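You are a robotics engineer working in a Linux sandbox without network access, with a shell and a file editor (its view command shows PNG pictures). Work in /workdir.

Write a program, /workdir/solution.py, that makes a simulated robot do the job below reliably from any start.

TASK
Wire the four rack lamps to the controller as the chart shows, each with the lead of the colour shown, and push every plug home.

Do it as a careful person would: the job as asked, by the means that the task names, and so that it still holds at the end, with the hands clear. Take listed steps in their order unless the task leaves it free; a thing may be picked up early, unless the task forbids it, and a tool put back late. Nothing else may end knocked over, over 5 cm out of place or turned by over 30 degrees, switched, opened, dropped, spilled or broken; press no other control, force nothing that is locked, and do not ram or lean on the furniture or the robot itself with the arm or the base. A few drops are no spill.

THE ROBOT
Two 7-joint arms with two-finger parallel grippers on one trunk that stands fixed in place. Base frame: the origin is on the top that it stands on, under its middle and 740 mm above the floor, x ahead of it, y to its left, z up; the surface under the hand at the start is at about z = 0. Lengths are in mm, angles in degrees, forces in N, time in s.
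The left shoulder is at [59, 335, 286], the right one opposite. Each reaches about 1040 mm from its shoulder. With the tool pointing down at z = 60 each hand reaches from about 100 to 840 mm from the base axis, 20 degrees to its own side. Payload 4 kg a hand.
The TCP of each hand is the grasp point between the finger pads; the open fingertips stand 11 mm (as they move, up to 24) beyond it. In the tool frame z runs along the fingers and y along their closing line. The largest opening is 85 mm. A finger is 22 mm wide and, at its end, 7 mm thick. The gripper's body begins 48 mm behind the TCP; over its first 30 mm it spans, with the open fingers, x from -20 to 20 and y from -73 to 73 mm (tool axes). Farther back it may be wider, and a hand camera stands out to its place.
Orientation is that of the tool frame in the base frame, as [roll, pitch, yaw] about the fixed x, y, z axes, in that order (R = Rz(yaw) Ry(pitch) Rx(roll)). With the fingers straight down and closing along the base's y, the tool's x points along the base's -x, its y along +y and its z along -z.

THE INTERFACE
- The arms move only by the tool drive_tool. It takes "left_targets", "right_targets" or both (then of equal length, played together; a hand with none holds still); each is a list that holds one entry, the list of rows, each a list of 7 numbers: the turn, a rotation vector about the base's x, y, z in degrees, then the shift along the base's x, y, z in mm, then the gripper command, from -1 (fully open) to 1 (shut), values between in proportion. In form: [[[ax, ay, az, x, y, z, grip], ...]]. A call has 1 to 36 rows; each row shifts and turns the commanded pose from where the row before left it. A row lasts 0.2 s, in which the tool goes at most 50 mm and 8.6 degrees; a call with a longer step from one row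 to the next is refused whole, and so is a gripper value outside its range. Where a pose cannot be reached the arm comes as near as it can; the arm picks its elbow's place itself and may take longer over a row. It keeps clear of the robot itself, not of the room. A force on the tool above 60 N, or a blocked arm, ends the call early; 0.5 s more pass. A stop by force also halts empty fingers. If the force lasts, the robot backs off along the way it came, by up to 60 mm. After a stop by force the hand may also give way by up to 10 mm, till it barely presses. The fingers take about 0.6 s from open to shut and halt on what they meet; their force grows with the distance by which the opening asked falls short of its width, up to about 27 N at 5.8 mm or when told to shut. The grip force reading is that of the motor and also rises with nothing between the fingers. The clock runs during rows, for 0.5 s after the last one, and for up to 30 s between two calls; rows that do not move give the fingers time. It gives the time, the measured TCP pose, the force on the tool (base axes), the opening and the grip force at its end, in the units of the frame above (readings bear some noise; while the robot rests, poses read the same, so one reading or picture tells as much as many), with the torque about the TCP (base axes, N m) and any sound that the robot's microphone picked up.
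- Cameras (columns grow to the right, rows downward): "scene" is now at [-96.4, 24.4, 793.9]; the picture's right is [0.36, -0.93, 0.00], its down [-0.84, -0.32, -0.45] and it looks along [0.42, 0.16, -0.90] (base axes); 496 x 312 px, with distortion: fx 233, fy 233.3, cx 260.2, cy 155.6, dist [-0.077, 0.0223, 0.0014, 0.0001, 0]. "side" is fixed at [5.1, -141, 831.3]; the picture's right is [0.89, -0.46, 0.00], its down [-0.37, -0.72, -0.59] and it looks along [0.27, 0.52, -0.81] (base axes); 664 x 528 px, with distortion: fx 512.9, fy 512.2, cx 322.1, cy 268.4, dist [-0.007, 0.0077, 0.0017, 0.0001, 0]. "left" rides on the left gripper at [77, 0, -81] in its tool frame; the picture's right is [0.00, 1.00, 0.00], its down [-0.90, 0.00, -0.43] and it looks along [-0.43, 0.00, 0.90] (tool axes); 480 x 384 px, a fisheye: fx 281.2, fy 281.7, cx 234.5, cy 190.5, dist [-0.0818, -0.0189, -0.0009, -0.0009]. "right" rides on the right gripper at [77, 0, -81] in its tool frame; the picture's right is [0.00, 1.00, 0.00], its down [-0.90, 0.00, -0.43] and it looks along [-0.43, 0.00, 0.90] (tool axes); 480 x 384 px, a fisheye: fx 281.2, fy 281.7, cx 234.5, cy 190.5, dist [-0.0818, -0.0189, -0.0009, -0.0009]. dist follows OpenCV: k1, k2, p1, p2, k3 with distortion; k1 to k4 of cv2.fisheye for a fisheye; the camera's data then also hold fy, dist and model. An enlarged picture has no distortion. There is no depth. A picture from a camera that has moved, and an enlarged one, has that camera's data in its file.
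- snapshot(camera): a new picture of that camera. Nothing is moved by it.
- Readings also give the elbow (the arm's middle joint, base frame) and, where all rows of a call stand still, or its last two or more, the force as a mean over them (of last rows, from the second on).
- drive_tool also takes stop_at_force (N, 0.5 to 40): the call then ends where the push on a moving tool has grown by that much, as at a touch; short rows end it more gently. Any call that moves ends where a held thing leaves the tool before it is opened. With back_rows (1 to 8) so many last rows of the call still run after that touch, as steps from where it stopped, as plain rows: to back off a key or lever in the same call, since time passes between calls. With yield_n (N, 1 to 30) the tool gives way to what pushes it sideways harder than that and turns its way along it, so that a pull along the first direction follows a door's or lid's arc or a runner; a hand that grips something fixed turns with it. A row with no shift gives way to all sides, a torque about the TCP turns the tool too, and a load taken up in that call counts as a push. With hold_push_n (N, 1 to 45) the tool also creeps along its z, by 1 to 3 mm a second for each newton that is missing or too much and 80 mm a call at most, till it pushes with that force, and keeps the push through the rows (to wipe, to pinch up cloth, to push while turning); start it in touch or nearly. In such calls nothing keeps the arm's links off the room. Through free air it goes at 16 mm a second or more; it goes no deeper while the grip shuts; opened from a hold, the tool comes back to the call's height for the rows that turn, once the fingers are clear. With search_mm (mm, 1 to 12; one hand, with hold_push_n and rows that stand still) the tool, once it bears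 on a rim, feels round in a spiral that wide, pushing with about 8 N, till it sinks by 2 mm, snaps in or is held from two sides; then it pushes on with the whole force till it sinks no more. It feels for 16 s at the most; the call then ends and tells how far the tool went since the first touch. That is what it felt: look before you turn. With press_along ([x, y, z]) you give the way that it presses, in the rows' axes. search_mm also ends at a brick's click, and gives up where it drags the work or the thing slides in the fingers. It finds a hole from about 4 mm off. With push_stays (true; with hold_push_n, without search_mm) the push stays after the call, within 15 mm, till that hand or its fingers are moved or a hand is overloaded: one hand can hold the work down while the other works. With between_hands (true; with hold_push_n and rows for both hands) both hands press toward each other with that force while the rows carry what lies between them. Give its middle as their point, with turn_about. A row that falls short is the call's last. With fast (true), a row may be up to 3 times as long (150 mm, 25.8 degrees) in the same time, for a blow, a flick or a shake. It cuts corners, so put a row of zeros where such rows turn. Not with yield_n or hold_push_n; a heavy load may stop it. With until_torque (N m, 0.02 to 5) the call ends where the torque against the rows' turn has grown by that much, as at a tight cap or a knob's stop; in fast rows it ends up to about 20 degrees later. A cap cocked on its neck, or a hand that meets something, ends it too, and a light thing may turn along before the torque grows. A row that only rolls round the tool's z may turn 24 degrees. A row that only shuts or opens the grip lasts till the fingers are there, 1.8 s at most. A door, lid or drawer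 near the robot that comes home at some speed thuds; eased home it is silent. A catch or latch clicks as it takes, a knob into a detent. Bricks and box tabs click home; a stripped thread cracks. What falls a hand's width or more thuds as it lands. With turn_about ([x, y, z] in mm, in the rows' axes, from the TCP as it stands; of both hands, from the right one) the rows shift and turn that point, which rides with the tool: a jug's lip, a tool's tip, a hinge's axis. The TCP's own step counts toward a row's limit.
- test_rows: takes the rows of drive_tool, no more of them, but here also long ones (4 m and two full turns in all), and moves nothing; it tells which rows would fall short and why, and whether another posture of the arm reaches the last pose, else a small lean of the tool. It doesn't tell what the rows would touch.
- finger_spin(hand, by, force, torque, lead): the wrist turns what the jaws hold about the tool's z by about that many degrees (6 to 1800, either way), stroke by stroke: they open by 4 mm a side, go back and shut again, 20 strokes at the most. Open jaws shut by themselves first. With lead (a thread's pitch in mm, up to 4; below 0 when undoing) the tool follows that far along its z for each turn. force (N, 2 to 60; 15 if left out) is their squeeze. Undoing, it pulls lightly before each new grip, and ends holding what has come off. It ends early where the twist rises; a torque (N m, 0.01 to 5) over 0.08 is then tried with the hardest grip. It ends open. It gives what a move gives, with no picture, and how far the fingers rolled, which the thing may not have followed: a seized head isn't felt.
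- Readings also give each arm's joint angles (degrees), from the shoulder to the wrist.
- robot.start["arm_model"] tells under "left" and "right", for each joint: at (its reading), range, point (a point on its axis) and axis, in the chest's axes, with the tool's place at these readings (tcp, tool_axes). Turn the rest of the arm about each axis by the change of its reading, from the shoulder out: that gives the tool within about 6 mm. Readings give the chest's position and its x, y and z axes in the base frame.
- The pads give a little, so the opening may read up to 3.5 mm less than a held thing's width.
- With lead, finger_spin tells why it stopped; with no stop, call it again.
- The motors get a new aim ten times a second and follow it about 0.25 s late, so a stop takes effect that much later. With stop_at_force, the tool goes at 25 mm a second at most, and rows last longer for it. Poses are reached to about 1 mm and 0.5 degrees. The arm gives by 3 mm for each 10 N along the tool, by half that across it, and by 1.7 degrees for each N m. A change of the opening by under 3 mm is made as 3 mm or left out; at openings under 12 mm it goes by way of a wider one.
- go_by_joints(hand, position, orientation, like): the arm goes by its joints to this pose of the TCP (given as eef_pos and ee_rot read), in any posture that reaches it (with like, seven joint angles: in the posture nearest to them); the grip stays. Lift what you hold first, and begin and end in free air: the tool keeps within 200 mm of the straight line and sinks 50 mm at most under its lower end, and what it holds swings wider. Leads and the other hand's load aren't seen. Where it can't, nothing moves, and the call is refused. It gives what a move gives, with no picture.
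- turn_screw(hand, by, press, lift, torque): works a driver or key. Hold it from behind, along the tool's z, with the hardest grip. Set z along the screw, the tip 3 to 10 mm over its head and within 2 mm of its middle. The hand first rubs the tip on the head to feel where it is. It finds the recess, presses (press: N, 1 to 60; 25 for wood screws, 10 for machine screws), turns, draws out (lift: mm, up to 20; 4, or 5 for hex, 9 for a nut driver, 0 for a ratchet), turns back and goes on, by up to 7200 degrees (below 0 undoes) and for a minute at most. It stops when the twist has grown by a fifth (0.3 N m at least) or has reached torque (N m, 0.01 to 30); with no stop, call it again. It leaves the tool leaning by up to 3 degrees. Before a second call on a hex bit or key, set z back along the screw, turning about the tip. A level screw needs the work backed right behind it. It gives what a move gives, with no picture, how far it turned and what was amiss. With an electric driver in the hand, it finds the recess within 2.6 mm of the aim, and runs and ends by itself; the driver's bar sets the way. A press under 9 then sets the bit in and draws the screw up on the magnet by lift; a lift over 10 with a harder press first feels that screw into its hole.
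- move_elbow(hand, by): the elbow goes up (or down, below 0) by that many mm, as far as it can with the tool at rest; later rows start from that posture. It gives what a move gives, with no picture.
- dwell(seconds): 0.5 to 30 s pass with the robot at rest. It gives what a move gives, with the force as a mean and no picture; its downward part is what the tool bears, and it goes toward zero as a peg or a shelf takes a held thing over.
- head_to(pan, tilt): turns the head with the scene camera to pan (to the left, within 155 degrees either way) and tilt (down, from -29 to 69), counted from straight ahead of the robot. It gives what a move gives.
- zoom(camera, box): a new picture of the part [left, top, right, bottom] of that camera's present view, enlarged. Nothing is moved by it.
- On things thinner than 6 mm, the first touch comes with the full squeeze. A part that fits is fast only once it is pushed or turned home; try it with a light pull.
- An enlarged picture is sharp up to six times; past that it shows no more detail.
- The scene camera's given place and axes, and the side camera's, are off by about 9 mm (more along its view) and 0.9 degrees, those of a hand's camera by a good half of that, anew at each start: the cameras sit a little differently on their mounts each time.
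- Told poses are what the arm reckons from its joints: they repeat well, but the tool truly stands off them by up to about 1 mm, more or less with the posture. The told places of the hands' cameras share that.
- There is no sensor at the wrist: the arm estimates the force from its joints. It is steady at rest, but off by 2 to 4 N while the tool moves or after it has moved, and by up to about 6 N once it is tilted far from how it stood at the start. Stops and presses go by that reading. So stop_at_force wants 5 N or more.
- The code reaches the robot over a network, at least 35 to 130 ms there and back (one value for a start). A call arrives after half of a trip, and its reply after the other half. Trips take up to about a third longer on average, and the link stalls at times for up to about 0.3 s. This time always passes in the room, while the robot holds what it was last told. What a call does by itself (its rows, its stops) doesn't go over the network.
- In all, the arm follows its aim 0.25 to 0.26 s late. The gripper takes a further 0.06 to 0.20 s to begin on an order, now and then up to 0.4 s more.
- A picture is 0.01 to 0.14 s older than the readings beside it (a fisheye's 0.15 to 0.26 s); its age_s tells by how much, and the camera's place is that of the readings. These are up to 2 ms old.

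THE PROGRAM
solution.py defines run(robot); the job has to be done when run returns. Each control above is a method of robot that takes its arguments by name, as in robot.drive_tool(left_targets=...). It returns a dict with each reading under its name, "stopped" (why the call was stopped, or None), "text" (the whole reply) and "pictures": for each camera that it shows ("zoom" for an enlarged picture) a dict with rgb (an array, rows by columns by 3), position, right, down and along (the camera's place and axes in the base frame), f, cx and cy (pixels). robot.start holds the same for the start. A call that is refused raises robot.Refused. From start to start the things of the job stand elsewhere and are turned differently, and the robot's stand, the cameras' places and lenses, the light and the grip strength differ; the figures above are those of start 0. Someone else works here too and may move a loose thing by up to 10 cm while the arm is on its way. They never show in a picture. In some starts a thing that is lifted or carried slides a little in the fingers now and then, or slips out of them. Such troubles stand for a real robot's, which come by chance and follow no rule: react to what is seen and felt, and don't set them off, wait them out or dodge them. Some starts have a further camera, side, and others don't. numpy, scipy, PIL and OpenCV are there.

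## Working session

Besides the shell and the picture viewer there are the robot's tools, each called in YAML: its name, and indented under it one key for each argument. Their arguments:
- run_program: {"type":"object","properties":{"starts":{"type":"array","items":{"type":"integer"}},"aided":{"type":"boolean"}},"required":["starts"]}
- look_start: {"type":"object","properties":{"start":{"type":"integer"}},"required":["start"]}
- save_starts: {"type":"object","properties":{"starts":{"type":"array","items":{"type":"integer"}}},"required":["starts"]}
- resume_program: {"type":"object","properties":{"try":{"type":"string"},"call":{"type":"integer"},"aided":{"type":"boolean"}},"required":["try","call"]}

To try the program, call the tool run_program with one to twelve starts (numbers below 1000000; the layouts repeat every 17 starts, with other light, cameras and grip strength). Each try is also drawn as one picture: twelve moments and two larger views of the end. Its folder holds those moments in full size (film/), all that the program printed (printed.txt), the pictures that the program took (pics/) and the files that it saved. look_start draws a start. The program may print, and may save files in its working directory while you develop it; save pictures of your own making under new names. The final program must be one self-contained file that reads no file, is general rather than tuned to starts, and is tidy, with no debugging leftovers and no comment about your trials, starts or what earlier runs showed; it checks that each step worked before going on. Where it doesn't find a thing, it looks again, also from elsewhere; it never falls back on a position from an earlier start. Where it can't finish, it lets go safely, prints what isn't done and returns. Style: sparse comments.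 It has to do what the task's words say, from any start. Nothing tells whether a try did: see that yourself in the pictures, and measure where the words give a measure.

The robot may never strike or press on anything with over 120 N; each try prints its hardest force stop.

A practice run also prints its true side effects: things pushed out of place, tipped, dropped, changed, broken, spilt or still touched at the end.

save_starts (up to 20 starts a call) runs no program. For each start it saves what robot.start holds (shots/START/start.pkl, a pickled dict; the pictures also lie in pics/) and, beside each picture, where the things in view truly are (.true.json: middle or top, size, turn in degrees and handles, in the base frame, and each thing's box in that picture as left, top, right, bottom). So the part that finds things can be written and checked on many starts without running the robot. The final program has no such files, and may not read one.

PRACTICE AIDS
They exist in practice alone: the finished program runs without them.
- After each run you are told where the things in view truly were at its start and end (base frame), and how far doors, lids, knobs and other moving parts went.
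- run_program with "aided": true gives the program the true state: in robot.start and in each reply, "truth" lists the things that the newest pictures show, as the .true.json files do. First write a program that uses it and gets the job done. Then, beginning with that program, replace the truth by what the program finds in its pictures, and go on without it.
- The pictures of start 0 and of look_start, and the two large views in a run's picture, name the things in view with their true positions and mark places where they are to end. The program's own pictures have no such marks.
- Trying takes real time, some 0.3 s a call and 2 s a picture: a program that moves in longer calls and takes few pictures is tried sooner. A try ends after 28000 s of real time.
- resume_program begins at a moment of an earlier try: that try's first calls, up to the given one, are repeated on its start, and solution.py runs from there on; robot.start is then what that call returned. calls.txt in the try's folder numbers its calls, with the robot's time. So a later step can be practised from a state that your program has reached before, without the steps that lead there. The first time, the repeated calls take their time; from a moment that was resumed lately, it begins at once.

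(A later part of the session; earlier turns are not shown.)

```bash
cd /workdir && ls && cat build.sh && wc -l src/*.py && cat x8.py
```

```text
build.sh
dv.py
e1.py
e2.py
ed.py
he7.npy
kin.py
lg.sh
lib.py
m1.py
m2.py
mont.py
old
pics
pu.py
rp.py
runs
shots
sm.sh
solution.py
src
start0
t1.py
t10.py
t11.py
t12.py
t13.py
t14.py
t15.py
t16.py
t17.py
t18.py
t19.py
t2.py
t20.py
t21.py
t22.py
t23.py
t24.py
t25.py
t26.py
t27.py
t28.py
t29.py
t3.py
t30.py
t31.py
t32.py
t33.py
t34.py
t35.py
t36.py
t37.py
t38.py
t39.py
t4.py
t40.py
t41.py
t5.py
t6.py
t6b.py
t7.py
t8.py
t9.py
tr.py
v
x2.py
x3.py
x4.py
x5.py
x6.py
x7.py
x8.py
x9.py
xlib.py
#!/bin/bash
cd /workdir
python3 - "$1" <<'PY'
import glob,sys
parts=[open(f).read().rstrip('\n') for f in sorted(glob.glob('src/[a-w]_*.py'))]
s='\n\n\n'.join(parts)+'\n'
if sys.argv[1]=='final':
    s=''.join(l for l in s.splitlines(True) if not l.rstrip().endswith('#D'))
else:
    s+=open('src/z_dev.py').read()
    if sys.argv[1]: s+=open(sys.argv[1]).read()
open('solution.py','w').write(s); compile(s,'solution.py','exec'); print(len(s.splitlines()),'lines')
PY
   222 src/a_base.py
   369 src/b_arm.py
   149 src/c_rack.py
   295 src/d_plugs.py
   226 src/e_survey.py
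   136 src/f_grasp.py
   377 src/g_plan.py
   380 src/h_job.py
    41 src/z_dev.py
  2195 total

def quick(robot):
    J=Job(robot); J.find_row()
    yc=min((5,55,105,305),key=lambda v:abs(v-J.room.middle))
    for b,dy in zip(J.boxes,(330,205,0,-205,-330)): b.pose=Pose(np.array([421.,yc+dy,45.]),np.eye(3))
    for s,c in zip(J.sockets,'blue red red yellow blue green yellow green'.split()): s.colour=c
    J.fill_room(0.); J.use(); J.calibrate_head()
    for a in J.arms: J.bench[a.side]=J.bench['head']
    return J

def save(name,rgb): cv2.imwrite(name+'.png',rgb[...,::-1])

def hoist(J,colour,alpha,lam,tag):
    J.use(); J.find_plugs(); top=J.sights[0]; save(tag+'_a',top.view.rgb)
    opts=[]
    for p in [p for p in J.plugs if p.colour==colour]:
        fr=top.follow_cord(colour,Pose(p.pose.ahead(-TAIL).p,axes(p.pose.heading)),330)
        for k,f in enumerate(fr):
            b=TAIL+k*CORD_STEP
            if b<255 or k%2: continue
            f,seen=top.centre_on_cord(colour,f,3.)
            if seen<.45: continue
            clutter=(top.read(top.leads,swept(f,6.5,20))>.3).mean()
            for back,tilt in itertools.product((0,180),(0,15,30)):
                R=hand_axes(f.heading+back,tilt); hand=Pose(f.p-R[:,2]*(tip_drop(R,6)-f.p[2])/-R[2,2],R)
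                g=Grasp(hand,hand.inverse()@f,4.5,20,abs(b-305)/15+tilt/10+100*clutter,b)
                if fits(J.room,g,J.obstacles(f.p)): opts.append((g,p))
    opts.sort(key=lambda o:o[0].cost); plans=[]
    for g,p in opts[:12]:
        f=g.hand@g.held; long=max(g.behind,610-g.behind); H=long+45
        for arm in J.arms:
            if not arm.spans(g.approach): continue
            for dx,dy,dh in itertools.product((0,-30,30),(0,-50,50),(0,-20,20,-40,40)):
                T=p.pose.p*[1,1,0]+[dx,dy,0]; T[0]=min(T[0],330); d=direction(p.pose.heading+dh); E=T-d*295
                if not 150<E[0]<340: continue
                hs=[p.pose.heading+dh+s*alpha+k for s in (1,-1) for k in (0,180)]
                h=min(hs,key=lambda h:abs(wrap(h-f.heading)))
                Rup=hand_axes(h-heading_of(FINGERS_DOWN@g.held.R[:,0])); Rl=turn(np.cross(d,UP)*lam)@Rup
                P0=g.hand.p.copy(); P0[0]=min(P0[0],330); P0[2]=H
                way=[g.hand.shifted(18*UP),g.hand.at_height(120),Pose(P0,g.upright_at(f).R),Pose(T+20*d+H*UP,Rl),Pose(T-70*d+(H-70)*UP,Rl),Pose(T-190*d+170*UP,Rl),Pose(E+(45 if lam==0 else 60)*UP,Rl)]
                if arm.spans(way) and J.is_clear(way): plans.append((g.cost+abs(dx)/30+abs(dy)/50+abs(dh)/20+abs(wrap(h-f.heading))/60,arm,g,way))
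    plans.sort(key=lambda o:o[0])
    for c,arm,g,way in plans[:40]:
        if arm.least_cost(g.approach+way)<25: break
    else: return log('NO PLAN',tag,len(opts),len(plans))
    log('HOIST',tag,arm.side,g.behind,[desc(w).round() for w in way])
    J.use(arm); arm.opening=20; arm.travel(g.approach+way); J.grip(arm,g)
    arm.go(*way[:3],step=20); arm.go(way[3],step=25,rest=5)
    save(tag+'_b',J.head.look(box_corners(Pose(way[3].p*[1,1,.5],np.eye(3)),[80,120,190])).rgb)
    arm.go(way[4],step=15,rest=1)
    save(tag+'_c',J.head.look(box_corners(Pose(way[3].p*[1,1,.2],np.eye(3)),[80,120,70])).rgb)
    arm.go(*way[5:],step=20,rest=1); log(' gap',arm.gap); arm.set_gap(24); arm.rise(); J.use(); J.find_plugs(); save(tag+'_d',J.sights[0].view.rgb)
    P=[p.pose.p for p in J.plugs if p.colour==colour]
    if P: save(tag+'_e',J.head.look(np.vstack([box_corners(Pose(p,np.eye(3)),[40,40,0]) for p in P])).rgb)

def run(robot):
    J=quick(robot)
    for k,(colour,alpha,lam) in enumerate((('blue',90,0),('green',30,0),('red',90,60),('yellow',90,0))):
        try: hoist(J,colour,alpha,lam,f'h{k}')
        except Trouble as t: log('TROUBLE',t); J.let_go()
```

```bash
cd /workdir && cat src/a_base.py src/b_arm.py
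```

```text
"""Wires the rack lamps to the controller as the wiring chart shows.

Lengths are in mm, angles in degrees. A plug's frame lies in the middle of its body,
with x towards the nose and z up. A socket's frame lies in its mouth, with x inwards.
"""
import collections
import contextlib
import functools
import itertools
from dataclasses import dataclass

import cv2
import numpy as np
from scipy import ndimage, optimize
from scipy.spatial import KDTree
from scipy.spatial.transform import Rotation

UP = np.array([0.0, 0.0, 1.0])
FINGERS_DOWN = np.diag([-1.0, 1.0, -1.0])

# Sizes of the parts.
BODY = np.array([28.0, 15.0, 14.0])
BODY_ROUNDING = 2.3
NOSE = np.array([13.0, 12.0, 8.0])
RELIEF_LENGTH, RELIEF_RADII = 12.0, (5.2, 3.4)
CORD_RADIUS, LEAD_LENGTH = 2.25, 610.0
TIP, TAIL = BODY[0] / 2 + NOSE[0], BODY[0] / 2 + RELIEF_LENGTH
MOUTH = np.array([13.0, 9.0])
SOCKET_HEIGHT = 45.0
PORT_PITCH = 48.0
DOME_HEIGHT = 105.0
BOX_HEIGHT, LAMP_WIDTH, CONTROLLER_WIDTH = 86.0, 64.0, 206.0

CARRY_HEIGHT, TRAVEL_HEIGHT, SWING_HEIGHT = 75.0, 190.0, 400.0
HAND_LENGTH = 330.0  # from the fingertips to the wrist
ROLL = 62.0  # enough to tip a plug onto its next side
CORD_STEP = 6.0
STIFF_LENGTH = 65.0  # pinched within this of its middle, a plug follows the fingers
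HANGING_LENGTH = 240.0  # within this of a socket, a cord may be off the bench
NO_WAY = 1000.0

# Colours, as shares of red, green and blue.
BENCH_COLOUR = np.array([0.298, 0.397, 0.305])
COLOURS = {"red": np.array([0.61, 0.22, 0.17]), "yellow": np.array([0.47, 0.42, 0.11]),
           "blue": np.array([0.165, 0.305, 0.53]), "green": np.array([0.205, 0.535, 0.26])}


class Trouble(Exception):
    """A step did not work."""


SETBACKS = (Trouble, ValueError, IndexError, cv2.error)  # an odd picture can also upset a fit


# ---------------------------------------------------------------- geometry

def unit(v):
    return v / np.linalg.norm(v, axis=-1, keepdims=True)


def wrap(angle):
    return (angle + 180.0) % 360.0 - 180.0


def turn(rotvec):
    return Rotation.from_rotvec(rotvec, degrees=True).as_matrix()


def rotvec(matrix):
    return Rotation.from_matrix(matrix).as_rotvec(degrees=True)


def axes(heading, pitch=0.0, roll=0.0):
    """Frame whose x points along the heading, raised by pitch."""
    return Rotation.from_euler("ZYX", [heading, -pitch, roll], degrees=True).as_matrix()


def hand_axes(heading, tilt=0.0, lean=0.0):
    """Fingers down, camera behind; tilt swings the tips forward, lean to the left."""
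    return axes(heading, 0.0, lean) @ axes(0.0, tilt) @ FINGERS_DOWN


def heading_of(v):
    v = np.asarray(v)
    return np.degrees(np.arctan2(v[..., 1], v[..., 0]))


def direction(heading):
    angle = np.radians(heading)
    return np.stack([np.cos(angle), np.sin(angle), np.zeros_like(angle)], axis=-1)


@dataclass
class Pose:
    p: np.ndarray
    R: np.ndarray

    def __matmul__(self, other):
        return Pose(self.p + self.R @ other.p, self.R @ other.R)

    def inverse(self):
        return Pose(-self.R.T @ self.p, self.R.T)

    def to_world(self, points):
        return np.asarray(points, float) @ self.R.T + self.p

    def to_local(self, points):
        return (np.asarray(points, float) - self.p) @ self.R

    def shifted(self, d):
        return Pose(self.p + d, self.R)

    def ahead(self, distance):
        return self.shifted(self.R[:, 0] * distance)

    def drawn_back(self, distance):
        return self.shifted(-self.R[:, 2] * distance)

    def at_height(self, z):
        return Pose(np.array([self.p[0], self.p[1], z]), self.R)

    @property
    def heading(self):
        return heading_of(self.R[:, 0])

    @property
    def pitch(self):
        return np.degrees(np.arcsin(self.R[2, 0]))


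def between(start, targets, step=15.0, angle=4.0):
    """Evenly spaced poses along straight moves from start through the targets."""
    poses = []
    for target in targets:
        shift, spin = target.p - start.p, rotvec(target.R @ start.R.T)
        n = int(max(np.linalg.norm(shift) / step, np.linalg.norm(spin) / angle)) + 1
        poses += [Pose(start.p + shift * k / n, turn(spin * k / n) @ start.R) for k in range(1, n + 1)]
        start = target
    return poses


def is_among(place, places, distance):
    return any(np.linalg.norm(place - other) < distance for other in places)


def cheapest(cost, good, places, count):
    """Indices of the cheapest good places that lie well apart."""
    found = []
    while good.any() and len(found) < count:
        found.append(np.argmin(np.where(good, cost, np.inf)))
        good = good & (np.linalg.norm(places - places[found[-1]], axis=1) > 70)
    return found


def box_corners(pose, half):
    return pose.to_world(np.array(list(itertools.product((-1, 1), repeat=3))) * half)


def box_distance(points, pose, half):
    d = np.abs(pose.to_local(points)) - half
    return np.linalg.norm(np.maximum(d, 0), axis=-1) + np.minimum(d.max(axis=-1), 0)


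# ---------------------------------------------------------------- cameras

class View:
    """A picture with its camera, whose told place is corrected by the mount error."""

    def __init__(self, picture, error=np.zeros(6), pose=None):
        self.picture = picture
        self.rgb = picture["rgb"]
        told = np.column_stack([picture[k] for k in ("right", "down", "along")])
        self.told = pose or Pose(np.array(picture["position"], float), turn(rotvec(told)))
        self.correct(error)
        self.focal = np.array([picture["f"], picture.get("fy", picture["f"])])
        self.centre = np.array([picture["cx"], picture["cy"]])
        self.size = np.array(self.rgb.shape[1::-1])

    def correct(self, error):
        self.pose = self.told @ Pose(error[:3], turn(error[3:]))

    def project(self, points):
        c = self.pose.to_local(points)
        xy = c[..., :2] / np.maximum(c[..., 2:], 1e-3)
        r = np.maximum(np.linalg.norm(xy, axis=-1, keepdims=True), 1e-9)
        k = self.picture.get("dist")
        if self.picture.get("model") == "fisheye":
            t = np.minimum(np.arctan(r), 1.3)
            xy = xy / r * t * (1 + k[0] * t ** 2 + k[1] * t ** 4 + k[2] * t ** 6 + k[3] * t ** 8)
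        elif k is not None:
            xy = xy * (1 + k[0] * r ** 2 + k[1] * r ** 4 + k[4] * r ** 6)
        return xy * self.focal + self.centre

    def rays(self, pixels):
        xy = (np.asarray(pixels, float) - self.centre) / self.focal
        k = self.picture.get("dist")
        if k is not None:
            undo = cv2.fisheye.undistortPoints if self.picture["model"] == "fisheye" else cv2.undistortPoints
            xy = undo(xy.reshape(-1, 1, 2), np.eye(3), np.asarray(k, float)).reshape(xy.shape)
        return unit(np.concatenate([xy, np.ones_like(xy[..., :1])], axis=-1)) @ self.pose.R.T

    def at_height(self, pixels, z):
        d = self.rays(pixels)
        return self.pose.p + d * (z - self.pose.p[2]) / np.minimum(d[..., 2:], -1e-6)

    def sees(self, points, margin=0.0):
        uv = self.project(points)
        return np.all((uv >= margin) & (uv <= self.size - 1 - margin), axis=-1)

    def sample(self, image, points):
        uv = np.clip(self.project(points), -10, 3000).astype(np.float32)
        return cv2.remap(image, uv[..., 0], uv[..., 1], cv2.INTER_LINEAR)

    def box_round(self, points, margin=0.0):
        """The part of the picture that holds the points."""
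        uv = np.clip(self.project(points), 0, self.size - 1)
        low, high = uv.min(axis=0), uv.max(axis=0)
        half = np.minimum(np.maximum((high - low) / 2 + margin, self.size / 12), (self.size - 1) / 2)
        middle = np.clip((low + high) / 2, half, self.size - 1 - half)
        return [float(v) for v in (*(middle - half), *(middle + half))]


# ---------------------------------------------------------------- arms

@functools.cache
def hand_outline(gap):
    """Points on the outside of the hand, in the tool frame."""
    tip, inner = np.sqrt(57.5 ** 2 - (gap / 2 - 5.7) ** 2) - 33.0, gap / 2
    profile = np.array([(11, inner + 7.5, tip), (11, inner + 7.5, tip - 13), (11, inner + 14, tip - 19),
                        (12, inner + 17, tip - 34), (19, inner + 32, tip - 48), (20, 67, -60), (22, 67, -80)])
    along = np.linspace(0, len(profile) - 1, 19)
    profile = np.column_stack([np.interp(along, range(len(profile)), c) for c in profile.T])
    points = [profile * [sx, sy, 1] for sx in (-1, 0, 1) for sy in (-1, 1)]
    points += [[(sx * 11, sy * inner, tip) for sx in (-1, 0, 1) for sy in (-1, 1)]]
    points += [[(sx * 20, sy * 15, z) for sx in (-1, 1) for sy in (-1, 0, 1) for z in (-25, -45, -65)]]
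    ring = np.radians(np.arange(0, 360, 30))
    points += [np.column_stack([r * np.cos(ring), r * np.sin(ring), np.full(12, z)])
               for r, z in ((42, -78), (62, -100), (62, -130), (50, -180), (50, -240), (55, -310))]
    points += [np.array(list(itertools.product((62, 83, 104), (-17, 0, 17), (-73, -112))))]
    return np.vstack(points).astype(float)


class Kinematics:
    """The arm's joints, for many postures at once."""

    def __init__(self, model, chest):
        self.zero = np.array(model["at"], float)
        self.limits = np.array(model["range"], float)
        self.points = chest.to_world(model["point"])
        self.axes = unit(np.array(model["axis"])) @ chest.R.T
        self.tool = chest @ Pose(np.array(model["tcp"]), turn(rotvec(np.array(model["tool_axes"]).T)))
        self.shoulder = self.points[1]
        self.wrist = self.tool.to_local(self.points[5])
        self.cross = np.array([np.cross(np.eye(3), a) for a in self.axes])

    def forward(self, q):
        R, t = np.tile(np.eye(3), (len(q), 1, 1)), np.zeros((len(q), 3))
        points, spins = [], []
        for angle, point, axis, K in zip(np.radians(q - self.zero).T, self.points, self.axes, self.cross):
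            points.append(R @ point + t)
            spins.append(R @ axis)
            a = angle[:, None, None]
            R = R @ (np.eye(3) + np.sin(a) * K + (1 - np.cos(a)) * (K @ K))
            t = points[-1] - R @ point
        return R @ self.tool.p + t, R @ self.tool.R, np.stack(points, 1), np.stack(spins, 1)

    def step(self, q, pose):
        """One least-motion step towards the pose, which is how the arm itself follows rows."""
        p, R, points, spins = self.forward(q)
        J = np.concatenate([np.cross(spins, p[:, None] - points) / 300, spins], axis=2)
        error = np.hstack([(pose.p - p) / 300, np.radians(rotvec(pose.R @ R.transpose(0, 2, 1)))])
        dq = np.degrees(J @ np.linalg.solve(J.transpose(0, 2, 1) @ J + 1e-4 * np.eye(6), error[..., None]))[..., 0]
        dq /= np.maximum(np.abs(dq).max(axis=1, keepdims=True) / 25, 1)
        return q + dq, 300 * np.linalg.norm(error, axis=1)

    def postures(self, pose, count=120):
        low, high = np.array([[-90, 5, -70, 50, -180, -90, -180], [90, 60, 70, 135, 180, 90, 180]])
        q = np.random.default_rng(0).uniform(low, high, (count, 7))
        for _ in range(24):
            q, miss = self.step(q, pose)
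        q = wrap(q)
        return q[(miss < 0.5) & np.all((q > self.limits[:, 0]) & (q < self.limits[:, 1]), axis=1)]


class Room:
    """What the hands keep clear of: the boxes, the chart behind them and the wall at the bench's left end."""

    def __init__(self):
        self.boxes = []
        self.front = 380.0
        self.middle = 100.0
        self.left_bound = 550.0

    def parking(self, side):
        return np.array([460.0, max(430, self.middle + 330) if side == "left" else -430, 390.0])

    def airspace(self, margin):
        """Corners of the space in which a hand can swing freely."""
        return np.array([200, -300, SWING_HEIGHT - 15]) + margin, np.array([400, self.left_bound - 210, 600]) - margin

    def clearance(self, points, boxes=()):
        """Least distance to the fixed things, over the last axis of points."""
        back = np.maximum(self.front + 75 + 0.55 * points[..., 2] - points[..., 0], points[..., 2] - 290)
        distances = [back, self.left_bound + 20 - points[..., 1]]
        distances += [box_distance(points, *box) for box in (*self.boxes, *boxes)]
        return np.min(distances, axis=0).min(axis=-1)


class Arm:
    def __init__(self, link, room, side):
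        self.link, self.room, self.side = link, room, side
        start = link.state
        chest = Pose(np.array(start["chest position"], float), np.array(start["chest axes"], float).T)
        self.kinematics = Kinematics(start["arm_model"][side], chest)
        self.aim = self.pose
        self.opening = self.gap
        self.lens = start["pictures"][side]
        self.mount = self.pose.inverse() @ View(self.lens).pose
        self.mount_error = np.zeros(6)

    @property
    def pose(self):
        state = self.link.state
        return Pose(np.array(state[self.side + "_eef_pos"], float),
                    Rotation.from_euler("xyz", state[self.side + "_ee_rot"], degrees=True).as_matrix())

    @property
    def joints(self):
        return np.array(self.link.state[self.side + "_joint angles"], float)

    @property
    def gap(self):
        return self.link.state[self.side + "_finger_gap"]

    @property
    def force(self):
        return np.array(self.link.state[self.side + "_force"], float)

    # ---- moving

    def play(self, poses, rest=0, **options):
        """Drives through the poses, one a row. Tells whether the rows ran to their end."""
        grip = float(np.clip(1 - self.opening / 42.5, -1, 1))
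        poses = between(self.aim, poses, 48.0, 8.4)
        poses += [poses[-1] if poses else self.aim] * rest
        for first in range(0, len(poses), 36):
            part = [self.aim, *poses[first:first + 36]]
            rows = [[*map(float, rotvec(b.R @ a.R.T)), *map(float, b.p - a.p), grip] for a, b in itertools.pairwise(part)]
            reply = self.link.call("drive_tool", **{self.side + "_targets": [rows]}, **options)
            if reply["stopped"] or "out of reach" in reply["text"]:
                self.aim = self.pose
                return False
            self.aim = part[-1]
        return True

    def move(self, *targets, step=35.0, rest=0, **options):
        return self.play(between(self.aim, targets, step, 7.0), rest, **options)

    def go(self, *targets, **options):
        if not self.move(*targets, **options):
            raise Trouble(f"the {self.side} hand did not get where it was going")

    def settle(self, target):
        """Comes to rest right at the target, in free air."""
        self.go(target, rest=2)
        self.aim = self.pose
        if np.linalg.norm(self.aim.p - target.p) > 0.5:
            self.go(target, rest=2)

    def set_gap(self, gap):
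        self.opening = gap
        self.play([], rest=2)

    def rise(self):
        """Draws the fingers out along their length and goes up to where the hand can travel."""
        if self.aim.p[2] < TRAVEL_HEIGHT - 1:
            out = self.aim.drawn_back(np.clip(110 - self.aim.p[2], 0, 50))
            if not self.move(out, out.at_height(TRAVEL_HEIGHT)):
                self.retreat()

    def open_space(self):
        """High ahead of the chest, with the hand turned along with the arm."""
        shoulder = self.kinematics.shoulder
        place = np.array([330.0, 0.3 * shoulder[1], SWING_HEIGHT])
        return Pose(place, axes(heading_of(place - shoulder) - heading_of(self.aim.p - shoulder)) @ self.aim.R)

    def retreat(self):
        """Gets out of a tight posture."""
        self.move(self.open_space(), stop_at_force=15)

    def travel(self, targets):
        """Goes over the first target and down to it, in a posture that suits the later ones."""
        self.rise()
        for _ in range(5):
            stations, posture, way = self.best_route(targets)
            if not way:
                self.retreat()
            elif posture is None:
                return self.go(*stations, *way, targets[0], rest=2)
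            elif stations:
                self.go(*stations)
            elif self.swing(way[0], posture) and self.way_cost(way + targets) < NO_WAY / 2:
                return self.go(*way, targets[0], rest=2)
            else:
                self.retreat()
        raise Trouble(f"the {self.side} hand finds no way")

    def best_route(self, targets):
        """Stations to go to first, the posture to swing into from there (or None), and the way on to the targets."""
        low, high = (self.drawn_in(targets[0].at_height(max(targets[0].p[2], z))) for z in (TRAVEL_HEIGHT, SWING_HEIGHT))
        middle, raised = self.open_space(), self.aim.at_height(SWING_HEIGHT)
        starts = [[], [raised], [Pose(np.clip(raised.p, *self.room.airspace(10)), raised.R)], [middle]]
        ways = [[low], [high], [Pose(middle.p, low.R), low]]
        postures = functools.cache(lambda k: self.best_postures(ways[k] + targets))
        best, limit = ([], None, []), NO_WAY / 2
        for (j, stations), (k, way) in itertools.product(enumerate(starts), enumerate(ways)):
            detour = (0, 1.5, 2, 2.5)[j] + 1.5 * k
            if limit < detour + 2:
                continue
            cost = detour + self.way_cost(stations + way + targets)
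            if cost < limit:
                best, limit = (stations, None, way), cost
            cost, start = self.foresee(stations)
            if cost < NO_WAY / 2 and limit > detour + 3:
                q, costs = postures(k)
                costs = costs + detour + 2 + np.abs(q - start).max(axis=1, initial=0) / 120
                for n in np.argsort(costs)[:25]:
                    if costs[n] < limit and self.swing_is_clear(start, q[n]):
                        best, limit = (stations, q[n], way), costs[n]
        log("  route", self.side, [p.p.round() for p in best[0]], best[1] is not None, [round(p.p[2]) for p in best[2]], round(limit, 1))  #D
        return best

    def drawn_in(self, pose):
        """The pose, moved level towards the shoulder if it is at the end of the arm's reach."""
        out = pose.to_world(self.kinematics.wrist) - self.kinematics.shoulder
        excess = np.hypot(out[0], out[1]) - np.sqrt(712 ** 2 - out[2] ** 2)
        return pose.shifted(-max(excess, 0) * unit(out * [1, 1, 0]))

    def swing(self, pose, q):
        angles = Rotation.from_matrix(pose.R).as_euler("xyz", degrees=True)
        try:
            reply = self.link.call("go_by_joints", hand=self.side, position=pose.p.tolist(),
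                                   orientation=angles.tolist(), like=q.tolist())
        except Trouble:
            return False
        arrived = not reply["stopped"] and np.linalg.norm(self.pose.p - pose.p) < 4
        self.aim = pose if arrived else self.pose
        if not arrived:
            raise Trouble(f"the {self.side} arm was stopped on its way")
        return True

    def park(self):
        self.rise()
        poses = [Pose(self.room.parking(self.side), hand_axes(heading)) for heading in range(-150, 181, 30)]
        costs = [self.way_cost([pose]) for pose in poses]
        if min(costs) < 10:
            return self.go(poses[np.argmin(costs)], rest=2)
        self.travel([poses[np.argmin(costs) if min(costs) < NO_WAY / 2 else 5]])

    # ---- what the arm can do

    def room_for_wrist(self, wrists):
        """How far wrists are from meeting the other arm, which is parked."""
        upper_arm = self.kinematics.shoulder[:2] * [1, -1.04] + [40, 0]
        hand = self.room.parking("right" if self.side == "left" else "left")[:2]
        return np.minimum(np.linalg.norm(wrists[:, :2] - upper_arm, axis=1) - 175,
                          np.linalg.norm(wrists[:, :2] - hand, axis=1) - 150)

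    def reaches(self, wrists, margin=0.0):
        """A quick test of places for the wrist."""
        distance = np.linalg.norm(wrists - self.kinematics.shoulder, axis=1)
        return np.min([distance - 248, 728 - distance, self.room_for_wrist(wrists) - 12], axis=0) > margin

    def spans(self, targets, margin=0.0):
        return self.reaches(np.array([t.to_world(self.kinematics.wrist) for t in targets]), margin).all()

    def margins(self, q):
        """How far postures are from the joints' ends and from things round the arm, and how far the elbow is aside."""
        low, high = self.kinematics.limits.T
        margin = np.minimum(q - low, high - q)
        margin[:, 3] = np.minimum(2.5 * (high[3] - q[:, 3]), q[:, 3] - 12)
        joints = self.kinematics.forward(q)[2]
        shoulder, elbow, wrist = self.kinematics.shoulder, joints[:, 3], joints[:, 5]
        pole = np.hypot(np.maximum(elbow[:, 0], 0), elbow[:, 1])
        room = np.stack([elbow[:, 2] - 400, self.room.left_bound - 70 - elbow[:, 1], elbow[:, 1] + 600,
                         elbow[:, 0] + 40, pole - 130, self.room_for_wrist(wrist)], axis=1) / 3
        return np.hstack([margin, room]), (unit(np.cross(wrist - shoulder, UP)) * (elbow - shoulder)).sum(axis=1)

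    def follow(self, q, start, targets, least=4.0):
        """For each of the postures, the strain of following the targets and the posture at their end."""
        worst, travel, step = np.zeros(len(q)), np.zeros(len(q)), self.kinematics.step
        for pose in between(start, targets, 25.0, 6.0):
            before = q
            q, miss = step(step(step(q, pose)[0], pose)[0], pose)
            swing, (margin, aside) = np.abs(q - before).max(axis=1), self.margins(q)
            strain = (np.clip(22 - margin, 0, 18) ** 2).sum(axis=1) / 60 + (aside / 170) ** 2 + np.maximum(swing - 9, 0)
            worst = np.maximum(worst, strain + NO_WAY * ((margin < least).any(axis=1) | (miss > 1)))
            travel += swing
            if worst.min() > NO_WAY / 2:
                break
        return worst + travel / 200, q

    def foresee(self, targets):
        """The strain of going on from here and the posture at the end. A posture that is tight may only ease."""
        q = self.joints[None]
        cost, end = self.follow(q, self.aim, targets, np.minimum(self.margins(q)[0] - 0.3, 4.0))
        return float(cost[0]), end[0]

    def way_cost(self, targets):
        return self.foresee(targets)[0]

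    def best_postures(self, targets):
        """Postures at the first target with the cost of going on through the others."""
        q = self.kinematics.postures(targets[0]) if self.spans(targets) else np.zeros((0, 7))
        return q, self.follow(q, targets[0], targets)[0] if len(q) else np.zeros(0)

    def least_cost(self, targets):
        return float(self.best_postures(targets)[1].min(initial=NO_WAY))

    def swing_is_clear(self, start, end):
        """A swing that would stray far from the straight line takes an unknown way, so it needs room all round."""
        p, R, joints, _ = self.kinematics.forward(np.linspace(start, end, 24))
        ends, elbow = p[[0, -1]], joints[:, 3]
        stray = np.linalg.norm(p[:, None] - np.linspace(*ends, 24), axis=2).min(axis=1)
        direct = stray.max() < 170 and p[:, 2].min() > ends[:, 2].min() - 40
        roomy = np.all(np.clip(ends, *self.room.airspace(0)) == ends)
        points = np.einsum("nij,kj->nki", R, hand_outline(self.opening)) + p[:, None]
        low = min(points[0, :, 2].min(), points[-1, :, 2].min(), 150.0) - 25
        clear = self.room.clearance(points)
        return ((direct or roomy) and points[..., 2].min() > low and clear.min() > min(clear[0], clear[-1], 40.0) - 10
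                and elbow[:, 1].max() < max(self.room.left_bound - 70, elbow[0, 1] + 5) and elbow[:, 2].min() > 400)

    def is_at(self, pose, distance, angle):
        return np.linalg.norm(self.aim.p - pose.p) < distance and np.linalg.norm(rotvec(pose.R @ self.aim.R.T)) < angle

    def look(self, points, margin=5.0):
        """An enlarged picture of the points."""
        box = View(self.lens, self.mount_error, self.pose @ self.mount).box_round(points, margin)
        return View(self.link.call("zoom", camera=self.side, box=box)["pictures"]["zoom"], self.mount_error)


class Head:
    def __init__(self, link):
        self.link = link
        self.picture = link.state["pictures"]["scene"]
        self.mount_error = np.zeros(6)

    @property
    def view(self):
        return View(self.picture, self.mount_error)

    def turn_to(self, pan, tilt):
        self.link.call("head_to", pan=float(pan), tilt=float(tilt))
        self.picture = self.link.call("snapshot", camera="scene")["pictures"]["scene"]

    def look(self, points, margin=2.0):
        box = self.view.box_round(points, margin)
        return View(self.link.call("zoom", camera="scene", box=box)["pictures"]["zoom"], self.mount_error)

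    def top_view(self, low, high):
        """The bench between two corners, a millimetre to a pixel, put together from enlarged pictures."""
        x, y = np.meshgrid(np.arange(high[0], low[0], -1.0), np.arange(high[1], low[1], -1.0), indexing="ij")
        points, rgb = np.dstack([x, y, np.zeros(x.shape)]), np.zeros((*x.shape, 3), np.uint8)
        halves = [(slice(0, n // 2), slice(n // 2, n)) for n in x.shape]
        for part in itertools.product(*halves):
            view = self.look(points[part][::10, ::10].reshape(-1, 3), 4.0)
            rgb[part] = view.sample(view.rgb, points[part])
        eye = self.view.pose.p
        return View({"rgb": rgb, "position": eye, "right": (0, -1, 0), "down": (-1, 0, 0), "along": (0, 0, -1),
                     "f": eye[2], "cx": high[1] - eye[1], "cy": high[0] - eye[0]})


class Link:
    """The robot, its newest readings and what it has heard."""

    def __init__(self, robot):
        self.robot = robot
        self.state = dict(robot.start)
        self.heard = collections.Counter()

    def call(self, name, **arguments):
        try:
            reply = getattr(self.robot, name)(**arguments)
        except self.robot.Refused as refusal:
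            raise Trouble(f"{name} was refused ({refusal})") from refusal
        self.state.update(reply)
        sounds = " ".join(line for line in reply["text"].splitlines() if line.startswith("heard"))
        self.heard.update(word for word in ("snap", "pop") if word in sounds)
        return reply
```

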